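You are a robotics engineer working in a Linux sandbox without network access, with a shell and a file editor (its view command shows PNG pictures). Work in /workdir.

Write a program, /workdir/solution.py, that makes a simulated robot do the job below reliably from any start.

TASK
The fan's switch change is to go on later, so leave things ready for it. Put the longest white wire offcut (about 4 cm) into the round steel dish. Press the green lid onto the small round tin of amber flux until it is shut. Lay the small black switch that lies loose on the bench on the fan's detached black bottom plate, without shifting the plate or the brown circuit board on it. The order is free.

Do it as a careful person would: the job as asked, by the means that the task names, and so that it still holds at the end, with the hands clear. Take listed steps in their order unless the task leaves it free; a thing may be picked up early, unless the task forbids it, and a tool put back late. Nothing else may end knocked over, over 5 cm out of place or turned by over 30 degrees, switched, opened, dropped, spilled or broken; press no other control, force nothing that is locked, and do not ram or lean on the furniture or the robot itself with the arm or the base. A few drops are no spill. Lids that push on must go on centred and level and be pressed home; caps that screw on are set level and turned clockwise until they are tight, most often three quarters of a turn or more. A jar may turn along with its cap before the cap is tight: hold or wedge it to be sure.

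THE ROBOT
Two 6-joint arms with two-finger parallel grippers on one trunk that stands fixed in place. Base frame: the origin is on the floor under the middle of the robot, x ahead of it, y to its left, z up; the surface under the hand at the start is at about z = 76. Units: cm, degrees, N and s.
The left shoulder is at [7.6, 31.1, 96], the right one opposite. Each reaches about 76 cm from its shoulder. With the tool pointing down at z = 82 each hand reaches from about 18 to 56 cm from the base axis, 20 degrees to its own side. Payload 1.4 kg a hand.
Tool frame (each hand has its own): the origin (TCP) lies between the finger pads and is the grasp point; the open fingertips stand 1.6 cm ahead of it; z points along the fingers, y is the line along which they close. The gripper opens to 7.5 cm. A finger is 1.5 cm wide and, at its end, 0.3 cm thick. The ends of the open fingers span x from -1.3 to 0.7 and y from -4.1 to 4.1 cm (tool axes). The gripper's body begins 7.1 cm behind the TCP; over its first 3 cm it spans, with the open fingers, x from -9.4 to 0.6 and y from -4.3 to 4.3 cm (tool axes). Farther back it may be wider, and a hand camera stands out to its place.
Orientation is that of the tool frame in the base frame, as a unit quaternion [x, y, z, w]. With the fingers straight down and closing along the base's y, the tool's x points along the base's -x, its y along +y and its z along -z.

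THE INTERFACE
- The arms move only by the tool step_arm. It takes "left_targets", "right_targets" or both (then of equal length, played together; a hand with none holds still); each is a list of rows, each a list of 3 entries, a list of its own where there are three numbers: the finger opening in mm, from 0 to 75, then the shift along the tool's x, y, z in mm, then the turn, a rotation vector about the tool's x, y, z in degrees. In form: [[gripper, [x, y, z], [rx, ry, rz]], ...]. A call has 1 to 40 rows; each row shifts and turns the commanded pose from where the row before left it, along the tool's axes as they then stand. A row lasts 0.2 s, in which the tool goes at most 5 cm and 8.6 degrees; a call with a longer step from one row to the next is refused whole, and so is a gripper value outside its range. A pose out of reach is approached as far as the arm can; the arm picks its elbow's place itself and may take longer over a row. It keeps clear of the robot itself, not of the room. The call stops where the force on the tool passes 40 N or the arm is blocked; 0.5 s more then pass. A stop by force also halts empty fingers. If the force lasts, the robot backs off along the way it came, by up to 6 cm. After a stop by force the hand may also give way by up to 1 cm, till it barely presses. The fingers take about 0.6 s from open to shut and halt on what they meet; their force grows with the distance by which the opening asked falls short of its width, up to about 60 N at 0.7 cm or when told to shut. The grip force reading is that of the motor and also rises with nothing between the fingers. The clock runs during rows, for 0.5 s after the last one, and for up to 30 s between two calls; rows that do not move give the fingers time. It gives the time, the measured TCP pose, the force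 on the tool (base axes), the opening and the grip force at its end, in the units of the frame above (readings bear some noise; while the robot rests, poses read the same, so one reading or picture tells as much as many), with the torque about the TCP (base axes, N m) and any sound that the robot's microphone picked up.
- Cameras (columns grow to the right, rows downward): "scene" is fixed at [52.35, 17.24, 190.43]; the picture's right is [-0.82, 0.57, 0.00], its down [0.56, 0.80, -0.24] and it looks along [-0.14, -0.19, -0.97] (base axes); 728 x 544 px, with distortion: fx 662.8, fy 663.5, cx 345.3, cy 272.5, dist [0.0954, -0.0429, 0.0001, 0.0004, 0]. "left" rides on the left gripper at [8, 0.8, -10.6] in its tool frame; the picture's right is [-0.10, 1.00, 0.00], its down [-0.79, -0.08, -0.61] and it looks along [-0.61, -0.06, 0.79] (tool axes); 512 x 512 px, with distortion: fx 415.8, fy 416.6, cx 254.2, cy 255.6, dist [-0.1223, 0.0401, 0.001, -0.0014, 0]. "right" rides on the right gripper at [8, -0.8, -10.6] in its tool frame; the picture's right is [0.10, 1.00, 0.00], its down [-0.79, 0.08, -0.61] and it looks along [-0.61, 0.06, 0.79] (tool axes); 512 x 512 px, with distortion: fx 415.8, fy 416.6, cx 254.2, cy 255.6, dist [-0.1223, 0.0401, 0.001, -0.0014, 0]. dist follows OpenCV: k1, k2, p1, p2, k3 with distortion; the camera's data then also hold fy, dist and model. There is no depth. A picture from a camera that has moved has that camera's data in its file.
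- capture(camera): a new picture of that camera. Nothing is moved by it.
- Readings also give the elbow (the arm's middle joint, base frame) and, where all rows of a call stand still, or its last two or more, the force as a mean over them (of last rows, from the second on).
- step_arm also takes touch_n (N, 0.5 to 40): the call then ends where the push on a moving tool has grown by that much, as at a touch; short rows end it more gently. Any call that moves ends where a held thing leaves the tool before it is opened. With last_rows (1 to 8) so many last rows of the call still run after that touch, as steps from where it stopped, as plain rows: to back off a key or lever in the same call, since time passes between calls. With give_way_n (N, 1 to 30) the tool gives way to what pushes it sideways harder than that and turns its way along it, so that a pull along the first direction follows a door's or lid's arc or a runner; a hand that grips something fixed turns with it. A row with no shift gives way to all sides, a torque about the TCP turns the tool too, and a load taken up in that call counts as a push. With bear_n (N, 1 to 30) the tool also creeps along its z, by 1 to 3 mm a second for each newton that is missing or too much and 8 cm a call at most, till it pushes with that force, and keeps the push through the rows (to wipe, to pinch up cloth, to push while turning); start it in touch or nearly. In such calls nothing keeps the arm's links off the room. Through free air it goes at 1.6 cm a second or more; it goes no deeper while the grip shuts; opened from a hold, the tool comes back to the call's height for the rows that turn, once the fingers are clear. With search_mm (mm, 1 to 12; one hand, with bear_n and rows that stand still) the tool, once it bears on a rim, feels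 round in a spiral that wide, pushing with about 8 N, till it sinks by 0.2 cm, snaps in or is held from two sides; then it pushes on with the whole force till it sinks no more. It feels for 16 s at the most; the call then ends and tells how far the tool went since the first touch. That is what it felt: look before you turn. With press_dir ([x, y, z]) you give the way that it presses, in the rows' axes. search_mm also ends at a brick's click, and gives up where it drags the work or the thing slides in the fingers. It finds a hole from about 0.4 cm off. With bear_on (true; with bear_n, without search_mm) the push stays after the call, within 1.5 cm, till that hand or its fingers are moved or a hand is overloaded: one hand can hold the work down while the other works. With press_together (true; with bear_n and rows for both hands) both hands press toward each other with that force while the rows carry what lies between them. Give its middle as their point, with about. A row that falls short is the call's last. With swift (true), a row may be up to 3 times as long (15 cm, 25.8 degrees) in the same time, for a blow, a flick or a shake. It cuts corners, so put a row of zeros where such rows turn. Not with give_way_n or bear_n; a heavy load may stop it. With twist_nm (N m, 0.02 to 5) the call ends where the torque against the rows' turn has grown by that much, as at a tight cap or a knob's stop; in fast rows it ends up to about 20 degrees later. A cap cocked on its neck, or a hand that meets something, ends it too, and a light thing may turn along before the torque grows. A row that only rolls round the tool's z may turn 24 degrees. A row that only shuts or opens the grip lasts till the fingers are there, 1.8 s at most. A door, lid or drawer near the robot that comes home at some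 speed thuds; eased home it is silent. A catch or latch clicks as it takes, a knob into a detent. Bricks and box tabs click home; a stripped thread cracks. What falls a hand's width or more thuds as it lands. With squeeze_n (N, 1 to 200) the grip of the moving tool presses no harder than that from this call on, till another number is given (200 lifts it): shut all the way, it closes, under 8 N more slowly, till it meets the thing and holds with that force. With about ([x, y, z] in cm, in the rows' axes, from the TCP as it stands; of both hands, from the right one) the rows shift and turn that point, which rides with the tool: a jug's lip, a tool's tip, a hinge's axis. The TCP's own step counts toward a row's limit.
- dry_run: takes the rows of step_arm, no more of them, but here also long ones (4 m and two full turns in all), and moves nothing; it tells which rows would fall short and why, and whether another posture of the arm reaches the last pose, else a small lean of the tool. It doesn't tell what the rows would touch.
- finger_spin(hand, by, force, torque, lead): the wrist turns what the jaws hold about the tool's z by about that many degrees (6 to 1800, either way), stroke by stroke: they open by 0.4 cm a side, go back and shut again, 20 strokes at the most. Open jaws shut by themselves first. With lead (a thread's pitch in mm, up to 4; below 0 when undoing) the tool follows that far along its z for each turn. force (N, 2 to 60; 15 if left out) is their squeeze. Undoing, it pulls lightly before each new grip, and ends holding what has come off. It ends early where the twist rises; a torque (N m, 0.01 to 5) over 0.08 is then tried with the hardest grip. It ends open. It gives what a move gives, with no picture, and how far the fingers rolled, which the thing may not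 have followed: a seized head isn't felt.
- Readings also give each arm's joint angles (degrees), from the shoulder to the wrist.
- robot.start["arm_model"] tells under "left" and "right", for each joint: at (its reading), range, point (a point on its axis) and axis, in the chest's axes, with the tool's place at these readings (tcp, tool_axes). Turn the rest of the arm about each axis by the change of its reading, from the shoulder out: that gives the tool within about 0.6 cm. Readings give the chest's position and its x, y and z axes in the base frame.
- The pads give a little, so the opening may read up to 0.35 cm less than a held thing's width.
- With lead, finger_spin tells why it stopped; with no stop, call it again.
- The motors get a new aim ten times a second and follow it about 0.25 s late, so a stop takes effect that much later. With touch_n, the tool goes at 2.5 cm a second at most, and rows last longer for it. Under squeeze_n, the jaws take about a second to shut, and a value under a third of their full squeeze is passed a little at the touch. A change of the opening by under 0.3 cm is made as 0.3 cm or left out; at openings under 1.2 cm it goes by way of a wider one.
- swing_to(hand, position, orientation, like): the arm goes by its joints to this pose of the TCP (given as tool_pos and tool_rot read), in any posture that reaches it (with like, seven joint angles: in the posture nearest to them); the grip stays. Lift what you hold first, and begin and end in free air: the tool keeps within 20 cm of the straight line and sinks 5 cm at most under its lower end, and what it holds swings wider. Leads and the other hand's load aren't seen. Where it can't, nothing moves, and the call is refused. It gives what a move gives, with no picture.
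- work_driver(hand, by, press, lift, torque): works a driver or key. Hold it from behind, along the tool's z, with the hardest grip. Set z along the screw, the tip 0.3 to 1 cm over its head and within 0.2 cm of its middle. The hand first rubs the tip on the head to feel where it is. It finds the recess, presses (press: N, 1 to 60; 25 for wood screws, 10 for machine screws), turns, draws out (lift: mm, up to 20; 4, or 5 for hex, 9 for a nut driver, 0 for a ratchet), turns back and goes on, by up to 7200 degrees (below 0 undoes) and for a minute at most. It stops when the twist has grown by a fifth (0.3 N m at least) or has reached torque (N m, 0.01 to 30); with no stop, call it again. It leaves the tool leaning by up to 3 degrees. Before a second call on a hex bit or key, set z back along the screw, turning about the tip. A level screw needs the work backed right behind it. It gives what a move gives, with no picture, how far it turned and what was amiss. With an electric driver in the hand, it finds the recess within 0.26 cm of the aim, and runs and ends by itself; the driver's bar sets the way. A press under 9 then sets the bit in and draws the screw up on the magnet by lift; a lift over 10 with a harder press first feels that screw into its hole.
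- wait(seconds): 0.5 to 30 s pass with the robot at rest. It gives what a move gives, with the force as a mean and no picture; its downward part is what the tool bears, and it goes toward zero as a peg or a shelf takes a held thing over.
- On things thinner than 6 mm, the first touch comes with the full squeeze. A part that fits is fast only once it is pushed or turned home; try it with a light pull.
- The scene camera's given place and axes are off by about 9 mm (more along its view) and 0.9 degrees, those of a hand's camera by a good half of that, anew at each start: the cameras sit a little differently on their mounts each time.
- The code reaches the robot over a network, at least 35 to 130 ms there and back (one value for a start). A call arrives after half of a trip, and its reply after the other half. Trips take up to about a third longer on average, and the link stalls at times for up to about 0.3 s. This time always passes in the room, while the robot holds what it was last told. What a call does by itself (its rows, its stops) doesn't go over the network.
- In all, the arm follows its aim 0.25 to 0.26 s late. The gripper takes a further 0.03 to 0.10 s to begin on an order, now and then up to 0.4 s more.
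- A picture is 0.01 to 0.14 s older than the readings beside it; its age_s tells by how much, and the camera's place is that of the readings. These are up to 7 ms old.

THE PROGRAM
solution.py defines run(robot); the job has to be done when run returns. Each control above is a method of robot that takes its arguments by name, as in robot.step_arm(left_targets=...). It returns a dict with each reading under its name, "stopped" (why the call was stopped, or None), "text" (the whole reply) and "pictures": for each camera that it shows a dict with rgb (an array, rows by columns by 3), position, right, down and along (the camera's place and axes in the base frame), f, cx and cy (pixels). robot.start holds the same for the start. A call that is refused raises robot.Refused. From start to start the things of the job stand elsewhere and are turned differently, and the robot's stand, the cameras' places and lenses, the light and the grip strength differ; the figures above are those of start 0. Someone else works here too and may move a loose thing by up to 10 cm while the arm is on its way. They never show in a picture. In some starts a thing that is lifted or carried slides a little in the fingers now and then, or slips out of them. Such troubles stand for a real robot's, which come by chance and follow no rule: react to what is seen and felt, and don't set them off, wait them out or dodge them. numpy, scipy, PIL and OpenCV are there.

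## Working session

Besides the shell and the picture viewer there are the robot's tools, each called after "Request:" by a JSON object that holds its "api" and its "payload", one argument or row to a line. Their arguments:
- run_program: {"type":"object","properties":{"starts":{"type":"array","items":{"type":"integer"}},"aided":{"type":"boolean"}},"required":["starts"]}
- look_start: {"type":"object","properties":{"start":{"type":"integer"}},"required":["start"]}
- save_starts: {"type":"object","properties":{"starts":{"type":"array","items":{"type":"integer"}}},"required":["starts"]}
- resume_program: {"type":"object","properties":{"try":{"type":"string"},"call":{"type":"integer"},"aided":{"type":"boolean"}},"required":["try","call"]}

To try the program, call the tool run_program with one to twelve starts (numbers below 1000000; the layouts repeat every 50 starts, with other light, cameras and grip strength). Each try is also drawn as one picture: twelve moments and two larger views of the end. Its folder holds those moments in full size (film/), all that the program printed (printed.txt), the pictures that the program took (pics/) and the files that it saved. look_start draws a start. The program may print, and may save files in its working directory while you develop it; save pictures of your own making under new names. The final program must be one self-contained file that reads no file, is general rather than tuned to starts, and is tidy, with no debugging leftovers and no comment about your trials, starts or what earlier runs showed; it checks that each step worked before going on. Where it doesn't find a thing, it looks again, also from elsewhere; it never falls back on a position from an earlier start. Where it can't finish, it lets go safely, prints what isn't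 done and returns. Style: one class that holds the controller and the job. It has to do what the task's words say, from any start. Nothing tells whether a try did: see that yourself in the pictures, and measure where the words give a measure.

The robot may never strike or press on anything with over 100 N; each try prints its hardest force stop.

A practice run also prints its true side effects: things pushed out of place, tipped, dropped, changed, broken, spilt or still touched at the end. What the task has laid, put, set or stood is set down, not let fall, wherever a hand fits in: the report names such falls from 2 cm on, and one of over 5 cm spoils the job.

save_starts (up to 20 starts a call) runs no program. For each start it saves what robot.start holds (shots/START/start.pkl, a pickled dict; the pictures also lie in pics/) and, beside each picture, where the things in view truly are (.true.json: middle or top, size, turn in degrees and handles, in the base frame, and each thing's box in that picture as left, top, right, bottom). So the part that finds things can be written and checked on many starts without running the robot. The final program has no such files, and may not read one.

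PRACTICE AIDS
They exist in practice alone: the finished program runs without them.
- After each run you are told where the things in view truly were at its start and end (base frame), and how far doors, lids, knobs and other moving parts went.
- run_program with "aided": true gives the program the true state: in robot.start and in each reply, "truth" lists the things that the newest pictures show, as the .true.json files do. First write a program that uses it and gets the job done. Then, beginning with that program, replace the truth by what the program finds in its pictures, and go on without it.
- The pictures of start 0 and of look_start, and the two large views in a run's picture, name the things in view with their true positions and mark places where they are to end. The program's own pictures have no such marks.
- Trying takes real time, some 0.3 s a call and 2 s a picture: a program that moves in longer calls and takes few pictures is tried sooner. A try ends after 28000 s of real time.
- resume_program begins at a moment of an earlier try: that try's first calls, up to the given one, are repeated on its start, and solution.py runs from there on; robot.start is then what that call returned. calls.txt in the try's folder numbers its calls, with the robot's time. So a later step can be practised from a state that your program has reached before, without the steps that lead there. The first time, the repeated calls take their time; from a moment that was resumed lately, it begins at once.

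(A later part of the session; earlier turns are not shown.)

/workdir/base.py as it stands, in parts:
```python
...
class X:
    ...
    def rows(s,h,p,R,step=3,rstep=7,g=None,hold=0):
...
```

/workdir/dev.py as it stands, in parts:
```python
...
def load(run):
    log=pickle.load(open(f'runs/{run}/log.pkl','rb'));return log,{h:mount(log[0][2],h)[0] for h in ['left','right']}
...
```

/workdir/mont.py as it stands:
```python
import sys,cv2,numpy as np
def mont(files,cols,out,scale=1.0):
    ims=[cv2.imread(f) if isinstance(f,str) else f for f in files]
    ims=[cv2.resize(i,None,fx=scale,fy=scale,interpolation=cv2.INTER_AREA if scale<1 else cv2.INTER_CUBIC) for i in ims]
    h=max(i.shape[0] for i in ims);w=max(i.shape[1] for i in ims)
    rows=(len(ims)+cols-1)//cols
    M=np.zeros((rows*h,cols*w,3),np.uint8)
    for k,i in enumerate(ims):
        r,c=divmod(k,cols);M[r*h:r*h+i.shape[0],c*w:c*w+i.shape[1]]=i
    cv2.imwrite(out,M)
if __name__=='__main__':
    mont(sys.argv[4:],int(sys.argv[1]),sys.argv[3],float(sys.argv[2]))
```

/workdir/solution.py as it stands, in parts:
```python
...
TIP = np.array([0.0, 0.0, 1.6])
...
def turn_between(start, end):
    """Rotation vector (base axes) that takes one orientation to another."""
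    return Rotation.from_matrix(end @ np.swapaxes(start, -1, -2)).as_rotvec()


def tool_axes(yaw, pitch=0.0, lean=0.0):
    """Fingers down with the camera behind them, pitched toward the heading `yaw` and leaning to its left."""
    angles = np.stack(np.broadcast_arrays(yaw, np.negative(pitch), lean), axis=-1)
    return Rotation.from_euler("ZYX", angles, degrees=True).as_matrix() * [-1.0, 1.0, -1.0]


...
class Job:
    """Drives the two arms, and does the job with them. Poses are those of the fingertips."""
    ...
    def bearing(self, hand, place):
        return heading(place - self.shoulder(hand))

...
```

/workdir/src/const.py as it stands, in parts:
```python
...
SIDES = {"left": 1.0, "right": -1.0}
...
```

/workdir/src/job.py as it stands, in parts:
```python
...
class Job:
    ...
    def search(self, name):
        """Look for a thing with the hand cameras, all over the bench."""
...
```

```bash
cd /workdir && cat tr.sh && ./tr.sh 021_start57 92 240 . 200
```

```text
#!/bin/bash
# tr.sh RUN from to [regex]
awk -v a=$2 -v b=$3 '{split($2,x,"#"); if (x[2]>=a && x[2]<=b) print}' runs/$1/trace.txt | grep -E "${4:-.}" | grep -v tidy_up | sed -E 's/^ *[0-9.]+ //; s/ -> None//; s/  +/ /g; s/\[ /[/g; s/ \]/]/g; s/\.\. \.\. //; /^#[0-9]+ choose/s/ tip.*//' | cut -c1-${5:-220}
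#93 survey plate [60.2 -12.2 76.] y24 s0.97; dish [54.2 20.4 76.] y0 s0.67; lid [26. -14.4 76.] y0 s0.44; tin [22.6 7.4 76.] y0 s0.77
#93 choose left lid [26. -14.4 85.] -> <-66,20,-0>
#96 sight lid view 7.00 -> [24.5 -15.71 77.1] y0 s1.00 t[-4.36 -2.52] 
#96 choose left lid [24.5 -15.71 77.1] -> <-98,9,3>
#98 sight lid view 2.50 -> [24.33 -15.7 76.62] y0 s1.00 t[-2.17 -1.72] 
#100 sight lid view 2.50 -> [24.22 -15.4 76.48] y0 s1.00 t[-1.86 -1.38] 
#102 sight lid view 2.50 -> [24.17 -15.27 76.39] y0 s0.99 t[-3.42 -2.04] 
#109 lower left [24.17 -15.27 76.39] 1.50 -> True tip [24.2 -15.3 77.37] lag 0.94 w 7.46 F 1.0
#109 sight lid view 2.50 -> [24.17 -15.26 75.27] y0 s0.99 t[-3.37 -1.96] 
#113 XX pick Setback("the lid didn't stay in the fingers")
#116 survey plate [60.2 -12.2 76.] y24 s0.97; dish [54.2 20.4 76.] y0 s0.67; lid [26. -14.4 76.] y0 s0.44; tin [22.6 7.4 76.] y0 s0.77
#116 choose left lid [26. -14.4 85.] -> <-66,20,-0>
#119 sight lid view 7.00 -> [24.54 -15.73 77.14] y0 s1.00 t[-4.25 -2.38] 
#119 choose left lid [24.54 -15.73 77.14] -> <-98,9,3>
#121 sight lid view 2.50 -> [24.35 -15.7 76.63] y0 s1.00 t[-2.29 -1.91] 
#123 sight lid view 2.50 -> [24.24 -15.45 76.52] y0 s1.00 t[-2.36 -1.59] 
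#125 sight lid view 2.50 -> [24.24 -15.22 76.46] y0 s1.00 t[-2. -2.02] 
#137 lower left [24.24 -15.22 76.46] 1.50 -> True tip [24.17 -15.17 76.58] lag 1.36 w 7.49 F 3.0
#137 sight lid view 2.50 -> [24.24 -15.22 76.12] y0 s1.00 t[-2.02 -2.01] 
#141 pick left lid .. tip [24.12 -15. 79.5] lag -0.20 w 5.87 F -1.3
#142 carry left [21.23 4.07 82.8] <-88,7,2> tip [21.24 3.93 82.91] lag 0.11 w 5.87 F -1.2
#143 sight tin view 5.00 -> [22.18 7.18 75.86] y0 s0.68 t[-2.45 -1.86] 
#146 lid_over_rim left [22.18 7.18 77.66] -> [22.18 7.25 81.66 -0.05 -0.05] [22.16 7.33 77.68] tip [22.22 6.92 81.99] lag 0.51 w 5.87 F 0.5 askew 1.2
#149 lid_over_rim left [22.16 7.33 77.68] -> [22.21 7.4 80.43 -0.06 -0.06] [22.15 7.38 77.69] tip [22.25 7.06 80.75] lag 0.79 w 5.87 F 1.1 askew 1.8
#151 lid_over_rim left [22.15 7.38 77.69] -> [22.16 7.45 79.69 -0.07 -0.06] [22.11 7.43 77.68] tip [22.2 7.1 80.01] lag 0.71 w 5.87 F 1.1 askew 2.1
#155 !! ["left hand out of reach, approached as far as the arm can: row 1 (row 1: the arm would meet the robot's body; short by 0.3 cm and 0.0 degrees)"]
#155 XX lower Setback('the left arm fell short')
#157 carry left [24.26 -15.28 79.9] <-98,7,2> tip [24.43 -15.2 80.94] lag 1.04 w 5.87 F -0.2
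#171 lower left [24.26 -15.28 76.7] 1.50 -> True tip [24.31 -15.41 76.58] lag 2.26 w 5.87 F 5.1
#174 release left tip [24.27 -14.58 78.52] lag -0.30 w 7.26 F -2.7
#174 set_down left [24.26 -15.28 76.7] <-98,7,2> tip [24.27 -14.58 78.52] lag -0.30 w 7.26 F -2.7
#177 survey plate [60.2 -12.2 76.] y24 s0.96; dish [54.2 20.4 76.] y0 s0.67; lid [26.2 -14.4 76.] y0 s0.44; tin [22.6 7.4 76.] y0 s0.77
#177 choose left lid [26.2 -14.4 85.] -> <-66,20,0>
#180 sight lid view 7.00 -> [24.7 -15.7 77.06] y0 s1.00 t[-4.39 -2.51] 
#180 choose left lid [24.7 -15.7 77.06] -> <-98,9,3>
#182 sight lid view 2.50 -> [24.51 -15.73 76.58] y0 s1.00 t[-2.68 -1.75] 
#184 sight lid view 2.50 -> [24.39 -15.41 76.45] y0 s1.00 t[-2.68 -1.59] 
#186 sight lid view 2.50 -> [24.39 -15.25 76.49] y0 s1.00 t[-2.66 -1.75] 
#201 lower left [24.39 -15.25 76.49] 1.50 -> True tip [24.39 -15.33 76.62] lag 2.22 w 7.26 F 4.9
#201 sight lid view 2.50 -> [24.39 -15.26 76.14] y0 s1.00 t[-2.66 -1.84] 
#205 pick left lid .. tip [24.25 -14.91 79.62] lag -0.06 w 5.87 F -2.2
#206 carry left [21.18 4.1 82.8] <-88,7,2> tip [21.19 3.79 83.51] lag 0.71 w 5.87 F -0.9
#207 sight tin view 5.00 -> [22.2 7.1 75.85] y0 s0.73 t[-3. -1.66] 
#210 lid_over_rim left [22.2 7.1 77.65] -> [22.25 7.17 81.64 -0.05 -0.05] [22.19 7.29 77.68] tip [22.27 7. 81.96] lag 0.84 w 5.87 F 0.6 askew 1.3
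#213 lid_over_rim left [22.19 7.29 77.68] -> [22.16 7.36 80.55 -0.06 -0.06] [22.14 7.33 77.7] tip [22.19 7.17 80.86] lag 1.21 w 5.87 F 1.2 askew 1.6
#215 lid_over_rim left [22.14 7.33 77.7] -> [22.17 7.3 79.82 -0.06 -0.06] [22.1 7.37 77.7] tip [22.2 7.12 80.12] lag 1.21 w 5.87 F 1.7 askew 1.7
#219 !! ["left hand out of reach, approached as far as the arm can: row 1 (row 1: the arm would meet the robot's body; short by 0.4 cm and 0.0 degrees)"]
#219 XX lower Setback('the left arm fell short')
#221 carry left [24.44 -15.31 79.88] <-98,7,2> tip [24.63 -15.36 81.36] lag 1.48 w 5.87 F -0.1
#234 lower left [24.44 -15.31 76.68] 1.50 -> True tip [24.45 -15.44 76.6] lag 2.54 w 5.87 F 4.7
#237 release left tip [24.48 -14.85 78.67] lag 0.11 w 7.26 F -3.5
#237 set_down left [24.44 -15.31 76.68] <-98,7,2> tip [24.48 -14.85 78.67] lag 0.11 w 7.26 F -3.5
#240 survey plate [60.2 -12.2 76.] y24 s0.95; dish [54.2 20.4 76.] y0 s0.67; lid [26.4 -14.6 76.] y0 s0.44; tin [22.6 7.4 76.] y0 s0.77
#240 choose left lid [26.4 -14.6 85.] -> <-65,20,0>
```

View /workdir/runs/021_start57/film.png

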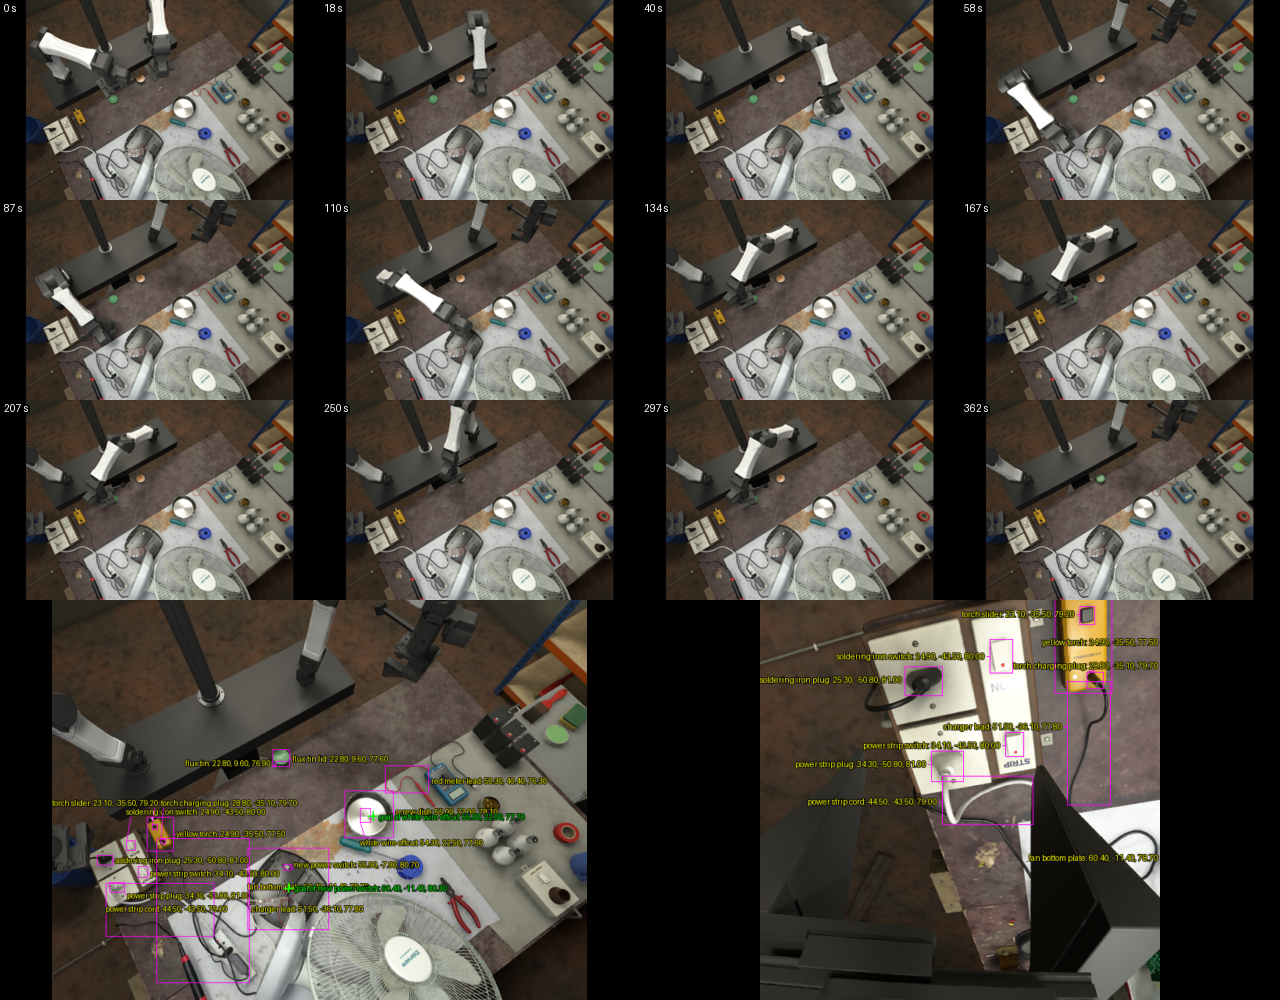

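```bash
cd /workdir && ./tr.sh 021_start57 240 330 . 220; grep -h "robot's body" runs/*/trace.txt | cut -c1-200 | head -30; grep -l "robot's body" runs/*/trace.txt; echo; grep -h "!!" runs/0{14,16,18,21}_*/trace.txt | cut -c1-230
```

```text
#240 survey plate [60.2 -12.2 76.] y24 s0.95; dish [54.2 20.4 76.] y0 s0.67; lid [26.4 -14.6 76.] y0 s0.44; tin [22.6 7.4 76.] y0 s0.77
#240 choose left lid [26.4 -14.6 85.] -> <-65,20,0>
#243 sight lid view 7.00 -> [24.91 -15.89 77.05] y0 s1.00 t[-4.5 -2.3] 
#243 choose left lid [24.91 -15.89 77.05] -> <-98,14,3>
#245 sight lid view 2.50 -> [24.77 -15.92 76.69] y0 s1.00 t[-3.62 -1.89] 
#247 sight lid view 2.50 -> [24.68 -15.63 76.59] y0 s1.00 t[-4.15 -1.46] 
#249 sight lid view 2.50 -> [24.63 -15.48 76.72] y0 s1.00 t[-3.12 -1.48] 
#264 lower left [24.63 -15.48 76.72] 1.50 -> True tip [24.6 -15.6 76.87] lag 2.33 w 7.26 F 5.5
#264 sight lid view 2.50 -> [24.63 -15.48 76.22] y0 s1.00 t[-3.12 -1.42] 
#268 pick left lid .. tip [24.51 -15.32 79.84] lag -0.08 w 5.84 F -2.9
#269 carry left [21.19 4.11 82.8] <-87,14,2> tip [21.29 3.64 83.65] lag 0.85 w 5.84 F -1.5
#270 sight tin view 5.00 -> [22.29 7.05 76.02] y0 s0.62 t[-3.79 -1.96] 
#274 lid_over_rim left [22.29 7.05 77.82] -> [22.28 7.17 81.62 -0.06 -0.04] [22.25 7.25 77.89] tip [22.32 6.84 82.03] lag 1.31 w 5.84 F 2.1 askew 0.7
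#276 lid_over_rim left [22.25 7.25 77.89] -> [22.25 7.21 80.83 -0.06 -0.04] [22.2 7.35 77.92] tip [22.29 6.87 81.24] lag 1.32 w 5.84 F 2.0 askew 0.5
#279 lid_over_rim left [22.2 7.35 77.92] -> [22.14 7.38 79.82 -0.06 -0.04] [22.19 7.38 77.93] tip [22.17 7.03 80.23] lag 1.30 w 5.84 F 1.3 askew 0.3
#284 lower left [22.16 7.16 78.33] 1.20 -> True tip [22.18 7.14 79.73] lag 2.05 w 5.84 F 2.1
#287 release left tip [22. 7.6 83.61] lag 1.44 w 7.26 F -2.3
#287 seat_lid left tip [22. 7.6 83.61] lag 1.44 w 7.26 F -2.3
#288 sight lid view 2.50 -> [22.2 7.36 77.93] y0 s1.00 t[-13.37 -7.39] 
#305 lower left [22.21 7.07 78.8] 1.50 -> True tip [22.25 6.98 79.09] lag 2.59 w 0.00 F 9.3
#311 !! ['heard: snap']
#313 press_lid left tip [22.58 6.7 83.3] lag 1.39 w 0.00 F -2.6
#313 shut_tin 
 317.9 #288    !! ["right hand out of reach, approached as far as the arm can: row 15 (row 15: the arm would meet the robot's body; short by 0.5 cm and 1.0 degrees)"]
 318.7 #289    !! ["right hand out of reach, approached as far as the arm can: row 1 (row 1: the arm would meet the robot's body; short by 2.0 cm and 0.0 degrees)"]
 376.9 #347    !! ["right hand out of reach, approached as far as the arm can: row 15 (row 15: the arm would meet the robot's body; short by 3.7 cm and 5.0 degrees)"]
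 377.7 #348    !! ["right hand out of reach, approached as far as the arm can: row 1 (row 1: the arm would meet the robot's body; short by 2.1 cm and 0.0 degrees)"]
 380.1 #351    !! ["right hand out of reach, approached as far as the arm can: row 4 (row 4: the arm would meet the robot's body; short by 0.7 cm and 1.0 degrees)"]
 209.4 #202    !! ["left hand out of reach, approached as far as the arm can: row 2 (row 2: the arm would meet the robot's body; short by 1.0 cm and 0.0 degrees)"]
 234.5 #218    !! ["left hand out of reach, approached as far as the arm can: row 8 (row 8: the arm would meet the robot's body; short by 1.8 cm and 2.0 degrees)"]
 243.1 #222    !! ["left hand out of reach, approached as far as the arm can: row 2 (row 2: the arm would meet the robot's body; short by 1.2 cm and 0.0 degrees)"]
 173.5 #151    !! ["right hand out of reach, approached as far as the arm can: row 1 (row 1: the arm would meet the robot's body; short by 0.3 cm and 0.0 degrees)"]
 249.8 #216    !! ["right hand out of reach, approached as far as the arm can: row 2 (row 2: the arm would meet the robot's body; short by 1.1 cm and 0.0 degrees)"]
 301.3 #261    !! ["right hand out of reach, approached as far as the arm can: row 2 (row 2: the arm would meet the robot's body; short by 1.5 cm and 0.0 degrees)"]
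 191.7 #144    !! ["right hand out of reach, approached as far as the arm can: row 6 (row 6: the arm would meet the robot's body; short by 0.3 cm and 0.0 degrees)"]
 187.3 #155    !! ["left hand out of reach, approached as far as the arm can: row 1 (row 1: the arm would meet the robot's body; short by 0.3 cm and 0.0 degrees)"]
 256.0 #219    !! ["left hand out of reach, approached as far as the arm can: row 1 (row 1: the arm would meet the robot's body; short by 0.4 cm and 0.0 degrees)"]
runs/009_start3/trace.txt
runs/013_start13/trace.txt
runs/014_start12/trace.txt
runs/015_start28/trace.txt
runs/017_start26/trace.txt
runs/021_start57/trace.txt

 173.5 #151    !! ["right hand out of reach, approached as far as the arm can: row 1 (row 1: the arm would meet the robot's body; short by 0.3 cm and 0.0 degrees)"]
 177.3 #154    !! ['heard: snap']
 182.4 #155    !! ['right hand out of reach, approached as far as the arm can: row 22 (row 22: joint 4 at its end (1 is at the shoulder); short by 0.9 cm and 1.0 degrees)']
 151.8 #134    !! ['heard: snap']
 128.0 #125    !! ['heard: snap']
 169.3 #148    !! ['heard: snap']
 204.5 #202    !! ['heard: snap']
 151.9 #131    !! ['heard: snap']
 149.6 #138    !! ['heard: snap']
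 186.5 #172    !! ['heard: snap']
 180.8 #165    !! ['heard: snap']
 112.8 #103    !! ['heard: snap']
 219.4 #213    !! ['heard: snap']
 261.9 #254    !! ['heard: snap']
 181.4 #166    !! ['heard: snap']
 212.4 #201    !! ['heard: snap']
 180.1 #175    !! ['heard: snap']
 183.3 #174    !! ['heard: snap']
 198.0 #181    !! ['heard: snap']
 136.3 #133    !! ['heard: snap']
 184.4 #170    !! ['heard: snap']
 167.7 #159    !! ['heard: snap']
 195.8 #178    !! ['heard: snap']
 124.3 #123    !! ['heard: snap']
 165.2 #146    !! ['heard: snap']
  32.2 #24    !! ['stopped in row 12 (left hand): the held thing left the tool; the commanded pose is now the measured one']
 131.4 #109    !! ['heard: snap']
 183.0 #178    !! ['heard: snap']
 152.9 #130    !! ['heard: snap']
 187.3 #155    !! ["left hand out of reach, approached as far as the arm can: row 1 (row 1: the arm would meet the robot's body; short by 0.3 cm and 0.0 degrees)"]
 256.0 #219    !! ["left hand out of reach, approached as far as the arm can: row 1 (row 1: the arm would meet the robot's body; short by 0.4 cm and 0.0 degrees)"]
 352.4 #311    !! ['heard: snap']
 203.9 #198    !! ['heard: snap']
 145.8 #132    !! ['heard: snap']
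 135.7 #131    !! ['heard: snap']
 174.1 #165    !! ['heard: snap']
 207.8 #178    !! ['heard: snap']
```

```bash
cd /workdir && cat src/devtail.py; cat t31.py; cat dev.py
```

```text
import pickle, traceback, functools, time
np.set_printoptions(precision=2, suppress=True, linewidth=250)
class _Rec:
    def __init__(s, robot):
        s.r = robot; s.start = robot.start; s.Refused = robot.Refused; s.log = [('start', {}, dict(robot.start))]; s.truth = {}; s.t = 0; s.npic = 0
        s.f = open('trace.txt', 'w')
    def p(s, *a): print('%6.1f #%d' % (s.t, len(s.log) - 1), *a, file=s.f, flush=True)
    def __getattr__(s, name):
        def call(**k):
            try: r = getattr(s.r, name)(**k)
            except s.Refused as e:
                s.p('REFUSED', name, e); raise
            s.log.append((name, k, dict(r))); s.t = r.get('time_s', s.t)
            for t in r.get('truth') or []: s.truth[t['name']] = t
            extra = [l for l in r['text'].split('\n') if name == 'step_arm' and not l.startswith(('left_', 'right_', 'time', 'chest', 'left j', 'right j'))]
            if extra: s.p('   !!', extra)
            return r
        return call
_N = {'wire': 'white wire offcut', 'lid': 'flux tin lid', 'tin': 'flux tin', 'switch': 'new power switch', 'dish': 'screw dish', 'plate': 'fan bottom plate'}
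def _fmt(x):
    if isinstance(x, SimpleNamespace) and hasattr(x, 'score'): return '%s y%.0f s%.2f%s' % (x.position, x.yaw, x.score, ' t%s' % np.degrees(x.tilt[:2]) if x.tilt.any() else '')
    if isinstance(x, SimpleNamespace): return 'view'
    if isinstance(x, np.ndarray) and x.shape == (3, 3): return '<%.0f,%.0f,%.0f>' % (yaw_of(x), pitch_of(x), np.degrees(np.arcsin(x[2, 1])))
    if isinstance(x, np.ndarray) and x.size > 9 or callable(x): return '..'
    if isinstance(x, tuple): return ' '.join(_fmt(v) for v in x)
    if isinstance(x, float): return '%.2f' % x
    return str(x)
def run(robot):
    R = _Rec(robot); notes = []; t0 = time.time()
    def wrap_(n, f):
        @functools.wraps(f)
        def g(self, *a, **k):
            try: r = f(self, *a, **k)
            except Exception as e:
                if not getattr(e, 'told', 0):
                    e.told = 1; R.p('XX', n, repr(e)); notes.append('%d:%s' % (len(R.log) - 1, str(e)[:45]))
                raise
            h = a[0] if a and isinstance(a[0], str) and a[0] in SIDES else None; x = ''
            if h: x = 'tip %s lag %.2f w %.2f F %.1f' % (self.pose(h)[0], (self.pose(h)[0] - self.aim[h][0])[2], self.width(h), self.force(h)[2])
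            if n == 'sight' and _N[a[0]] in R.truth: t = R.truth[_N[a[0]]]; x += ' TRUE %s y%s t%s' % (t['centre'], t['yaw'], t['tilt'])
            if n in ('lid_over_rim', 'release', 'lower', 'press_lid') and 'flux tin lid' in R.truth and 'flux tin' in R.truth and gap(np.array(R.truth['flux tin lid']['centre']), np.array(R.truth['flux tin']['centre'])) < 4:
                x += ' TRUE lid-tin %s t%s' % (np.subtract(R.truth['flux tin lid']['centre'], R.truth['flux tin']['centre']), R.truth['flux tin lid']['tilt'])
            if n == 'lid_over_rim': x += ' askew %.1f' % np.degrees(np.linalg.norm(np.cross(normal_of(r[0]), turn(self.things['tin'].tilt) @ UP)))
            if n == 'survey': x = '; '.join('%s %s' % (k_, _fmt(v)) for k_, v in self.things.items())
            if n == 'relay': notes.append('relay')
            R.p(n, *[_fmt(v) for v in a], '->', _fmt(r), x)
            return r
        return g
    for n in ['survey', 'sight', 'choose', 'lower', 'pick', 'release', 'lid_over_rim', 'press_lid', 'seat_lid', 'confirm', 'search', 'relay', 'carry', 'set_down', 'stow_wire', 'lay_switch', 'shut_tin', 'tidy_up']:
        if hasattr(Job, n): setattr(Job, n, wrap_(n, getattr(Job, n)))
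    def spy(n):
        f = globals()[n]
        def g(*a):
            r = f(*a)
            if len(a) == 3 and a[1][2] > 77: R.p('  ', n, _fmt(r))
            return r
        globals()[n] = g
    spy('match_wire'); spy('match_switch')
    try: Job(R).run()
    except Exception: traceback.print_exc(file=R.f); print('CRASH', traceback.format_exc()[-300:])
    finally:
        print(notes, 't', R.t, 'calls', len(R.log), 'real %.0f' % (time.time() - t0)); R.f.close(); pickle.dump(R.log, open('log.pkl', 'wb'))
from dev import *
N={'wire': 'white wire offcut', 'lid': 'flux tin lid', 'tin': 'flux tin', 'switch': 'new power switch', 'dish': 'screw dish', 'plate': 'fan bottom plate'}
for s in range(40):
    d=pickle.load(open(f'shots/{s}/start.pkl','rb'))
    T={}
    for f in glob.glob(f'shots/{s}/pics/*scene*.true.json')+glob.glob(f'shots/{s}/*scene*.true.json'):
        j=json.load(open(f)); j=j if isinstance(j,list) else j.get('things',j)
        T.update({t['name']:t for t in j})
    J=Job.__new__(Job);J.chest=np.array(d['chest position']);J.models=d['arm_model'];J.covered=False
    J.things={k:sighting(T[n]['centre'],T[n]['yaw']+90) for k,n in N.items() if k in('lid','tin','dish','plate')}
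    c={h:J.seating_grips(h,J.things['lid'])[1].min() for h in SIDES}
    print(s,'lid',J.things['lid'].position[:2],'tin',J.things['tin'].position[:2],'L %.1f R %.1f'%(c['left'],c['right']),'d',[int(gap(J.shoulder(h),J.things['tin'].position)) for h in SIDES])
import pickle,json,glob,sys
for f in ['head','const','geo','vis1']+[x for x in ['vis2','vis3','arm','job'] if glob.glob(f'src/{x}.py')]: exec(compile(open(f'/workdir/src/{f}.py').read(),f,'exec'))
from mont import mont
np.set_printoptions(precision=2,suppress=True,linewidth=200)
def tool(r,h):return np.array(r[h+'_tool_pos']),Rotation.from_quat(r[h+'_tool_rot']).as_matrix()
def mount(d,h):
    v=make_view(d['pictures'][h]);p,R=tool(d,h);v.place=R.T@(v.place-p);v.axes=R.T@v.axes
    return fit_camera_mount(v,d[h+'_gripper_width'])
def hview(pic,r,h,m):
    v=make_view(pic);p,R=tool(r,h);v.place=p+R@m.place;v.axes=R@m.axes;hide_gripper(v,p,R,r[h+'_gripper_width']);return v
def views(run):
    log=pickle.load(open(f'runs/{run}/log.pkl','rb'));d=log[0][2];M={h:mount(d,h)[0] for h in ['left','right']};last=dict(d)
    for n,k,r in log:
        last.update(r)
        if n=='capture' and k['camera']!='scene':
            h=k['camera'];v=hview(r['pictures'][h],last,h,M[h]);v.T={t['name']:t for t in r.get('truth',[])};v.p,v.R=tool(last,h);v.h=h;v.w=last[h+'_gripper_width'];v.q=np.array(last[h+'_joint angles']);yield v
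def draw(v,*pts,s=2):
    im=v.rgb[...,::-1].copy();im[v.hidden>0]*=[1.5,1,1];im=cv2.resize(im.clip(0,255).astype(np.uint8),None,fx=s,fy=s,interpolation=cv2.INTER_CUBIC)
    for P in pts:
        for u in np.reshape(P,(-1,2)):cv2.circle(im,(int((u[0]+.5)*s),int((u[1]+.5)*s)),1,(0,0,255),-1)
    return im
import re,functools
@functools.lru_cache(3)
def load(run):
    log=pickle.load(open(f'runs/{run}/log.pkl','rb'));return log,{h:mount(log[0][2],h)[0] for h in ['left','right']}
def call_view(run,i):
    log,M=load(run);last={};T={}
    for n,k,r in log[:i+1]:
        last.update(r);T.update({t['name']:t for t in r.get('truth') or []})
    h=k['camera'];v=hview(r['pictures'][h],last,h,M[h]);v.T=T;v.p,v.R=tool(last,h);v.tip=v.p+v.R@TIP;v.h=h;v.w=last[h+'_gripper_width'];return v
def calls(run,pat):
    return [(int(re.search(r'#(\d+)',l).group(1)),l) for l in open(f'runs/{run}/trace.txt') if re.search(pat,l)]
def runs(pat):return sorted(p.split('/')[1] for p in glob.glob(f'runs/{pat}/trace.txt'))
```

```bash
cd /workdir && cat build.sh && cat > probe.py <<'EOF'

def run(robot):
    import pickle
    J = Job(robot); out = []
    def dry(hand, tip, axes, opening):
        poses = [(np.r_[tip[:2], 94.0] + [8, 0, 0], tool_axes(J.bearing(hand, tip))), (np.r_[tip[:2], 94.0], axes), (np.r_[tip[:2], 87.0], axes)] + [(np.r_[tip[:2], z], axes) for z in np.arange(86.5, 72.9, -0.5)]
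        rows, (t, a) = [], J.aim[hand]
        for nt, na in poses:
            shift = (nt - na @ TIP - t + a @ TIP) @ a
            rows.append([10.0 * opening, (10 * shift).tolist(), np.degrees(turn_between(a, na) @ a).tolist()])
            t, a = nt, na
        try: return robot.dry_run(**{hand + '_targets': rows})['text']
        except robot.Refused as e: return 'REFUSED ' + str(e)
    for hand, y in (('left', 8.0), ('right', -5.0)):
        for x in (19.0, 21.0, 23.0, 25.0, 27.0):
            tip = np.array([x, y, 76.0])
            for roll in range(-105, 106, 15) if hand == 'left' else range(-90, 91, 30):
                for pitch in (0, 10, 20, 30):
                    yaw = J.bearing(hand, tip) + roll
                    out.append((hand, x, y, yaw, pitch, 7.5, dry(hand, tip, tool_axes(yaw, pitch), 7.5)))
    pickle.dump(out, open('probe.pkl', 'wb'))
    print(len(out), out[30][-1][:500])
EOF
./build.sh dev probe.py && tail -5 solution.py
```

```text
#!/bin/bash
cd /workdir; cat src/{head,const,geo,vis1,vis2,vis3,arm,job}.py > solution.py
[ "$1" = dev ] && cat src/devtail.py >> solution.py
[ -n "$2" ] && cat $2 >> solution.py
python3 -c "import solution"
                for pitch in (0, 10, 20, 30):
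                    yaw = J.bearing(hand, tip) + roll
                    out.append((hand, x, y, yaw, pitch, 7.5, dry(hand, tip, tool_axes(yaw, pitch), 7.5)))
    pickle.dump(out, open('probe.pkl', 'wb'))
    print(len(out), out[30][-1][:500])
```

Request:
{"api": "run_program", "payload": {
  "starts": [7],
  "aided": true
}}

```text
start 7: the program ran to its end; ended at 19 s after 440 calls; force stops 0; side effects: none; picture: runs/022_start7/film.png
truly, at the start (base frame, cm): white wire offcut middle [35.5, 17.1, 76.2], turned -73.0 degrees; screw dish middle [55.0, 22.0, 78.1], turned -90.0 degrees; flux tin lid middle [25.5, -12.8, 76.4], turned 66.0 degrees; flux tin middle [22.8, 9.6, 76.9], turned -167.0 degrees; new power switch middle [43.4, -24.7, 76.7], turned -101.0 degrees; fan bottom plate middle [60.4, -11.4, 78.7], turned -68.0 degrees; new power switch button middle [43.1, -26.3, 76.4], slid to -0.0 (shut 0.0, open 0.3); torch slider middle [23.1, -35.5, 79.2], slid to 0.0 (shut 0.0, open 0.7); yellow torch middle [24.9, -35.5, 77.5], turned -90.0 degrees; worn power switch button middle [58.1, -22.8, 80.7], slid to -0.0 (shut 0.0, open 0.3); worn power switch middle [58.9, -21.4, 80.5], turned -118.0 degrees; red battery connector middle [61.1, -12.2, 80.7], turned -68.0 degrees; fan speed slider middle [60.5, -21.9, 81.2], slid to 0.0 (shut 0.0, open 0.5); power strip switch middle [34.0, -43.5, 80.0], turned to 12.0 degrees (shut -12.0, open 12.0); red battery wire middle [62.3, -11.0, 81.5]; black battery wire middle [61.1, -8.9, 79.6]
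truly, at the end (base frame, cm): white wire offcut middle [35.5, 17.1, 76.2], turned -73.0 degrees; screw dish middle [55.0, 22.0, 78.1], turned -90.0 degrees; flux tin lid middle [25.5, -12.8, 76.4], turned 66.0 degrees; flux tin middle [22.8, 9.6, 76.9], turned -167.0 degrees; new power switch middle [43.4, -24.7, 76.7], turned -101.0 degrees; fan bottom plate middle [60.4, -11.4, 78.7], turned -68.0 degrees; new power switch button middle [43.1, -26.3, 76.4], slid to -0.0 (shut 0.0, open 0.3); torch slider middle [23.1, -35.5, 79.2], slid to 0.0 (shut 0.0, open 0.7); yellow torch middle [24.9, -35.5, 77.5], turned -90.0 degrees; worn power switch button middle [58.1, -22.8, 80.7], slid to -0.0 (shut 0.0, open 0.3); worn power switch middle [58.9, -21.4, 80.5], turned -118.0 degrees; red battery connector middle [61.1, -12.2, 80.7], turned -68.0 degrees; fan speed slider middle [60.5, -21.9, 81.2], slid to 0.0 (shut 0.0, open 0.5); power strip switch middle [34.0, -43.5, 80.0], turned to 12.0 degrees (shut -12.0, open 12.0); red battery wire middle [62.3, -11.0, 81.5]; black battery wire middle [61.1, -8.9, 79.6]
truly, parts that move: new power switch button slides from 0 (shut) to 3 (open) mm: -0 at the start, -0 to -0 on the way, -0 at the end; torch slider slides from 0 (shut) to 7 (open) mm: 0 at the start, 0 to 0 on the way, 0 at the end; worn power switch button slides from 0 (shut) to 3 (open) mm: -0 at the start, -0 to -0 on the way, -0 at the end; fan speed slider slides from 0 (shut) to 5 (open) mm: 0 at the start, 0 to 0 on the way, 0 at the end; power strip switch turns from -12 (shut) to 12 (open) degrees: 12 at the start, 12 to 12 on the way, 12 at the end
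440 left hand would fall short: row 6, 7, 8, 9, 10, 11, 12, 13, 14, 15, 16, 17, 18, 19, 20, 21, 22, 23, 24, 25, 26, 27, 28, 29, 30, 31 (row 6: the arm would meet the robot's body; short by 0.7 cm and 0.0 degrees; no clear posture reaches the last pose from here)
```

```bash
cd /workdir && ./build.sh && cat > t40.py <<'EOF'
from dev import *
D=pickle.load(open('runs/022_start7/probe.pkl','rb'))
zs=np.r_[94,94,87,np.arange(86.5,72.9,-.5)]
R=[]
for hand,x,y,yaw,pitch,op,t in D:
    m=re.search(r'\(row (\d+): ([^;]*);',t)
    if not m: z,why=0,'ok'
    else: z,why=zs[int(m.group(1))-1],m.group(2)
    R.append((hand,x,y,yaw,pitch,z,why))
pickle.dump(R,open('v/probe.pkl','wb'))
for hand in SIDES:
  for x in (19,21,23,25,27):
    print(hand,x)
    for p in (0,10,20,30):
        row=[r for r in R if r[0]==hand and r[1]==x and r[4]==p]
        if p==0: print('  yaw ',' '.join('%6.0f'%r[3] for r in row))
        print('  p%2d '%p,' '.join('%5.1f%s'%(r[5],'b' if 'body' in r[6] else 'j' if 'joint' in r[6] else ' ' if r[6]=='ok' else '?') for r in row))
print(set(r[6] for r in R))
EOF
python3 t40.py
```

```text
left 19
  yaw    -164   -149   -134   -119   -104    -89    -74    -59    -44    -29    -14      1     16     31     46
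  p 0   84.0b  85.5b  85.5b  85.5b  85.5b  85.5b  85.5b  85.5b  85.5b  84.0b  73.5b  73.5b  73.5b  85.0b  85.5b
  p10   83.5b  85.0b  85.5b  85.5b  85.5b  85.5b  85.5b  85.5b  85.5b  85.0b  81.0b  75.0b  81.5b  85.5b  85.5b
  p20   82.5b  85.0b  85.5b  85.5b  85.5b  85.5b  85.5b  85.5b  85.5b  85.0b  83.0b  80.0b  83.0b  85.5b  85.5b
  p30   87.0j  84.0b  85.5b  86.0b  85.5b  86.0b  86.0b  86.0b  86.0b  85.0b  84.0b  82.0b  84.0b  85.5b  87.0j
left 21
  yaw    -161   -146   -131   -116   -101    -86    -71    -56    -41    -26    -11      4     19     34     49
  p 0   82.0b  83.0b  83.5b  83.5b  83.5b  82.5b  82.0b  80.5b  73.5b  73.5b  73.5b  73.5b  73.5b  73.5b  80.0b
  p10   81.0b  82.0b  82.5b  83.0b  83.0b  82.5b  82.5b  82.0b  80.5b  75.0b  75.0b  75.0b  75.0b  79.5b  81.5b
  p20   79.0b  80.5b  81.5b  82.5b  82.5b  83.0b  83.0b  82.5b  82.0b  80.5b  77.0b  77.0b  79.5b  81.5b  82.5b
  p30   77.0b  78.5b  80.0b  81.0b  81.5b  83.0b  83.5b  83.5b  83.0b  82.0b  80.5b  79.5b  81.0b  82.5b  83.0b
left 23
  yaw    -157   -142   -127   -112    -97    -82    -67    -52    -37    -22     -7      8     23     38     53
  p 0   80.5b  81.0b  81.0b  80.5b  79.5b   0.0    0.0    0.0   73.5b  73.5b  73.5b  73.5b  73.5b  73.5b  73.0b
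  p10   78.5b  79.5b  79.5b  79.5b  78.0b   0.0    0.0   75.0b  75.0b  75.0b  75.0b  75.0b  75.0b  75.0b  75.0b
  p20   77.0b  77.5b  78.0b  78.0b  76.5b  79.0b  79.5b  79.0b  77.0b  77.0b  77.0b  77.0b  77.0b  77.0b  79.0b
  p30   74.5b  75.5b  76.0b  76.5b  75.5b  79.5b  80.5b  80.5b  80.0b  79.5b  79.5b  79.5b  79.5b  80.0b  80.5b
left 25
  yaw    -154   -139   -124   -109    -94    -79    -64    -49    -34    -19     -4     11     26     41     56
  p 0   79.5b  79.5b  79.5b  78.5b   0.0    0.0    0.0    0.0    0.0   73.0b  73.0b  73.0b  73.0b   0.0    0.0 
  p10   77.5b  78.0b  77.5b   0.0    0.0    0.0    0.0    0.0   75.0b  75.0b  75.0b  75.0b  75.0b  75.0b   0.0 
  p20    0.0   76.0b  75.5b   0.0    0.0    0.0    0.0   76.5b  77.0b  77.0b  77.0b  77.0b  77.0b  77.0b  76.5b
  p30    0.0    0.0    0.0    0.0    0.0    0.0    0.0   79.5b  79.5b  79.5b  79.5b  79.5b  79.5b  79.5b  79.0b
left 27
  yaw    -151   -136   -121   -106    -91    -76    -61    -46    -31    -16     -1     14     29     44     59
  p 0   78.5b  78.5b   0.0    0.0    0.0    0.0    0.0    0.0    0.0    0.0    0.0    0.0    0.0    0.0    0.0 
  p10    0.0    0.0    0.0    0.0    0.0    0.0    0.0    0.0   73.5b  74.5b  75.0b  75.0b  74.5b   0.0    0.0 
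  p20    0.0    0.0    0.0    0.0    0.0    0.0    0.0    0.0   77.0b  77.0b  77.0b  77.0b  77.0b  76.5b   0.0 
  p30    0.0    0.0    0.0    0.0    0.0    0.0    0.0   78.5b  79.5b  79.5b  79.5b  79.5b  79.5b  79.0b   0.0 
right 19
  yaw     -27      3     33     63     93    123    153
  p 0   94.0?  94.0?  94.0?  94.0?  94.0?  94.0?  94.0?
  p10   94.0?  94.0?  94.0?  94.0?  94.0?  94.0?  94.0?
  p20   94.0?  94.0?  94.0?  94.0?  94.0?  94.0?  94.0?
  p30   94.0?  94.0?  94.0?  94.0?  94.0?  94.0?  94.0?
right 21
  yaw     -31     -1     29     59     89    119    149
  p 0   94.0?  94.0?  94.0?  94.0?  94.0?  94.0?  94.0?
  p10   94.0?  94.0?  94.0?  94.0?  94.0?  94.0?  94.0?
  p20   94.0?  94.0?  94.0?  94.0?  94.0?  94.0?  94.0?
  p30   94.0?  94.0?  94.0?  94.0?  94.0?  94.0?  94.0?
right 23
  yaw     -34     -4     26     56     86    116    146
  p 0   73.0b  73.5b  94.0?  94.0?  94.0?  94.0?  94.0?
  p10   94.0?  94.0?  94.0?  94.0?  94.0?  94.0?  94.0?
  p20   94.0?  94.0?  94.0?  94.0?  94.0?  94.0?  94.0?
  p30   94.0?  94.0?  94.0?  94.0?  94.0?  94.0?  94.0?
right 25
  yaw     -37     -7     23     53     83    113    143
  p 0    0.0   73.0b  94.0?  94.0?  94.0?  94.0?  94.0?
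  p10   75.0b  94.0?  94.0?  94.0?  94.0?  94.0?  94.0?
  p20   94.0?  94.0?  94.0?  94.0?  94.0?  94.0?  94.0?
  p30   94.0?  94.0?  94.0?  79.0b   0.0    0.0    0.0 
right 27
  yaw     -40    -10     20     50     80    110    140
  p 0    0.0    0.0    0.0   94.0?  94.0?  94.0?  94.0?
  p10   73.0b  75.0b  74.5b  94.0?  94.0?  94.0?  94.0?
  p20   94.0?  77.0b  77.0b   0.0    0.0    0.0    0.0 
  p30   94.0?  94.0?  79.5b   0.0    0.0    0.0    0.0 
{'the arm would meet the other arm', 'joint 6 at its end (1 is at the shoulder)', "the arm would meet the robot's body", 'ok'}
```

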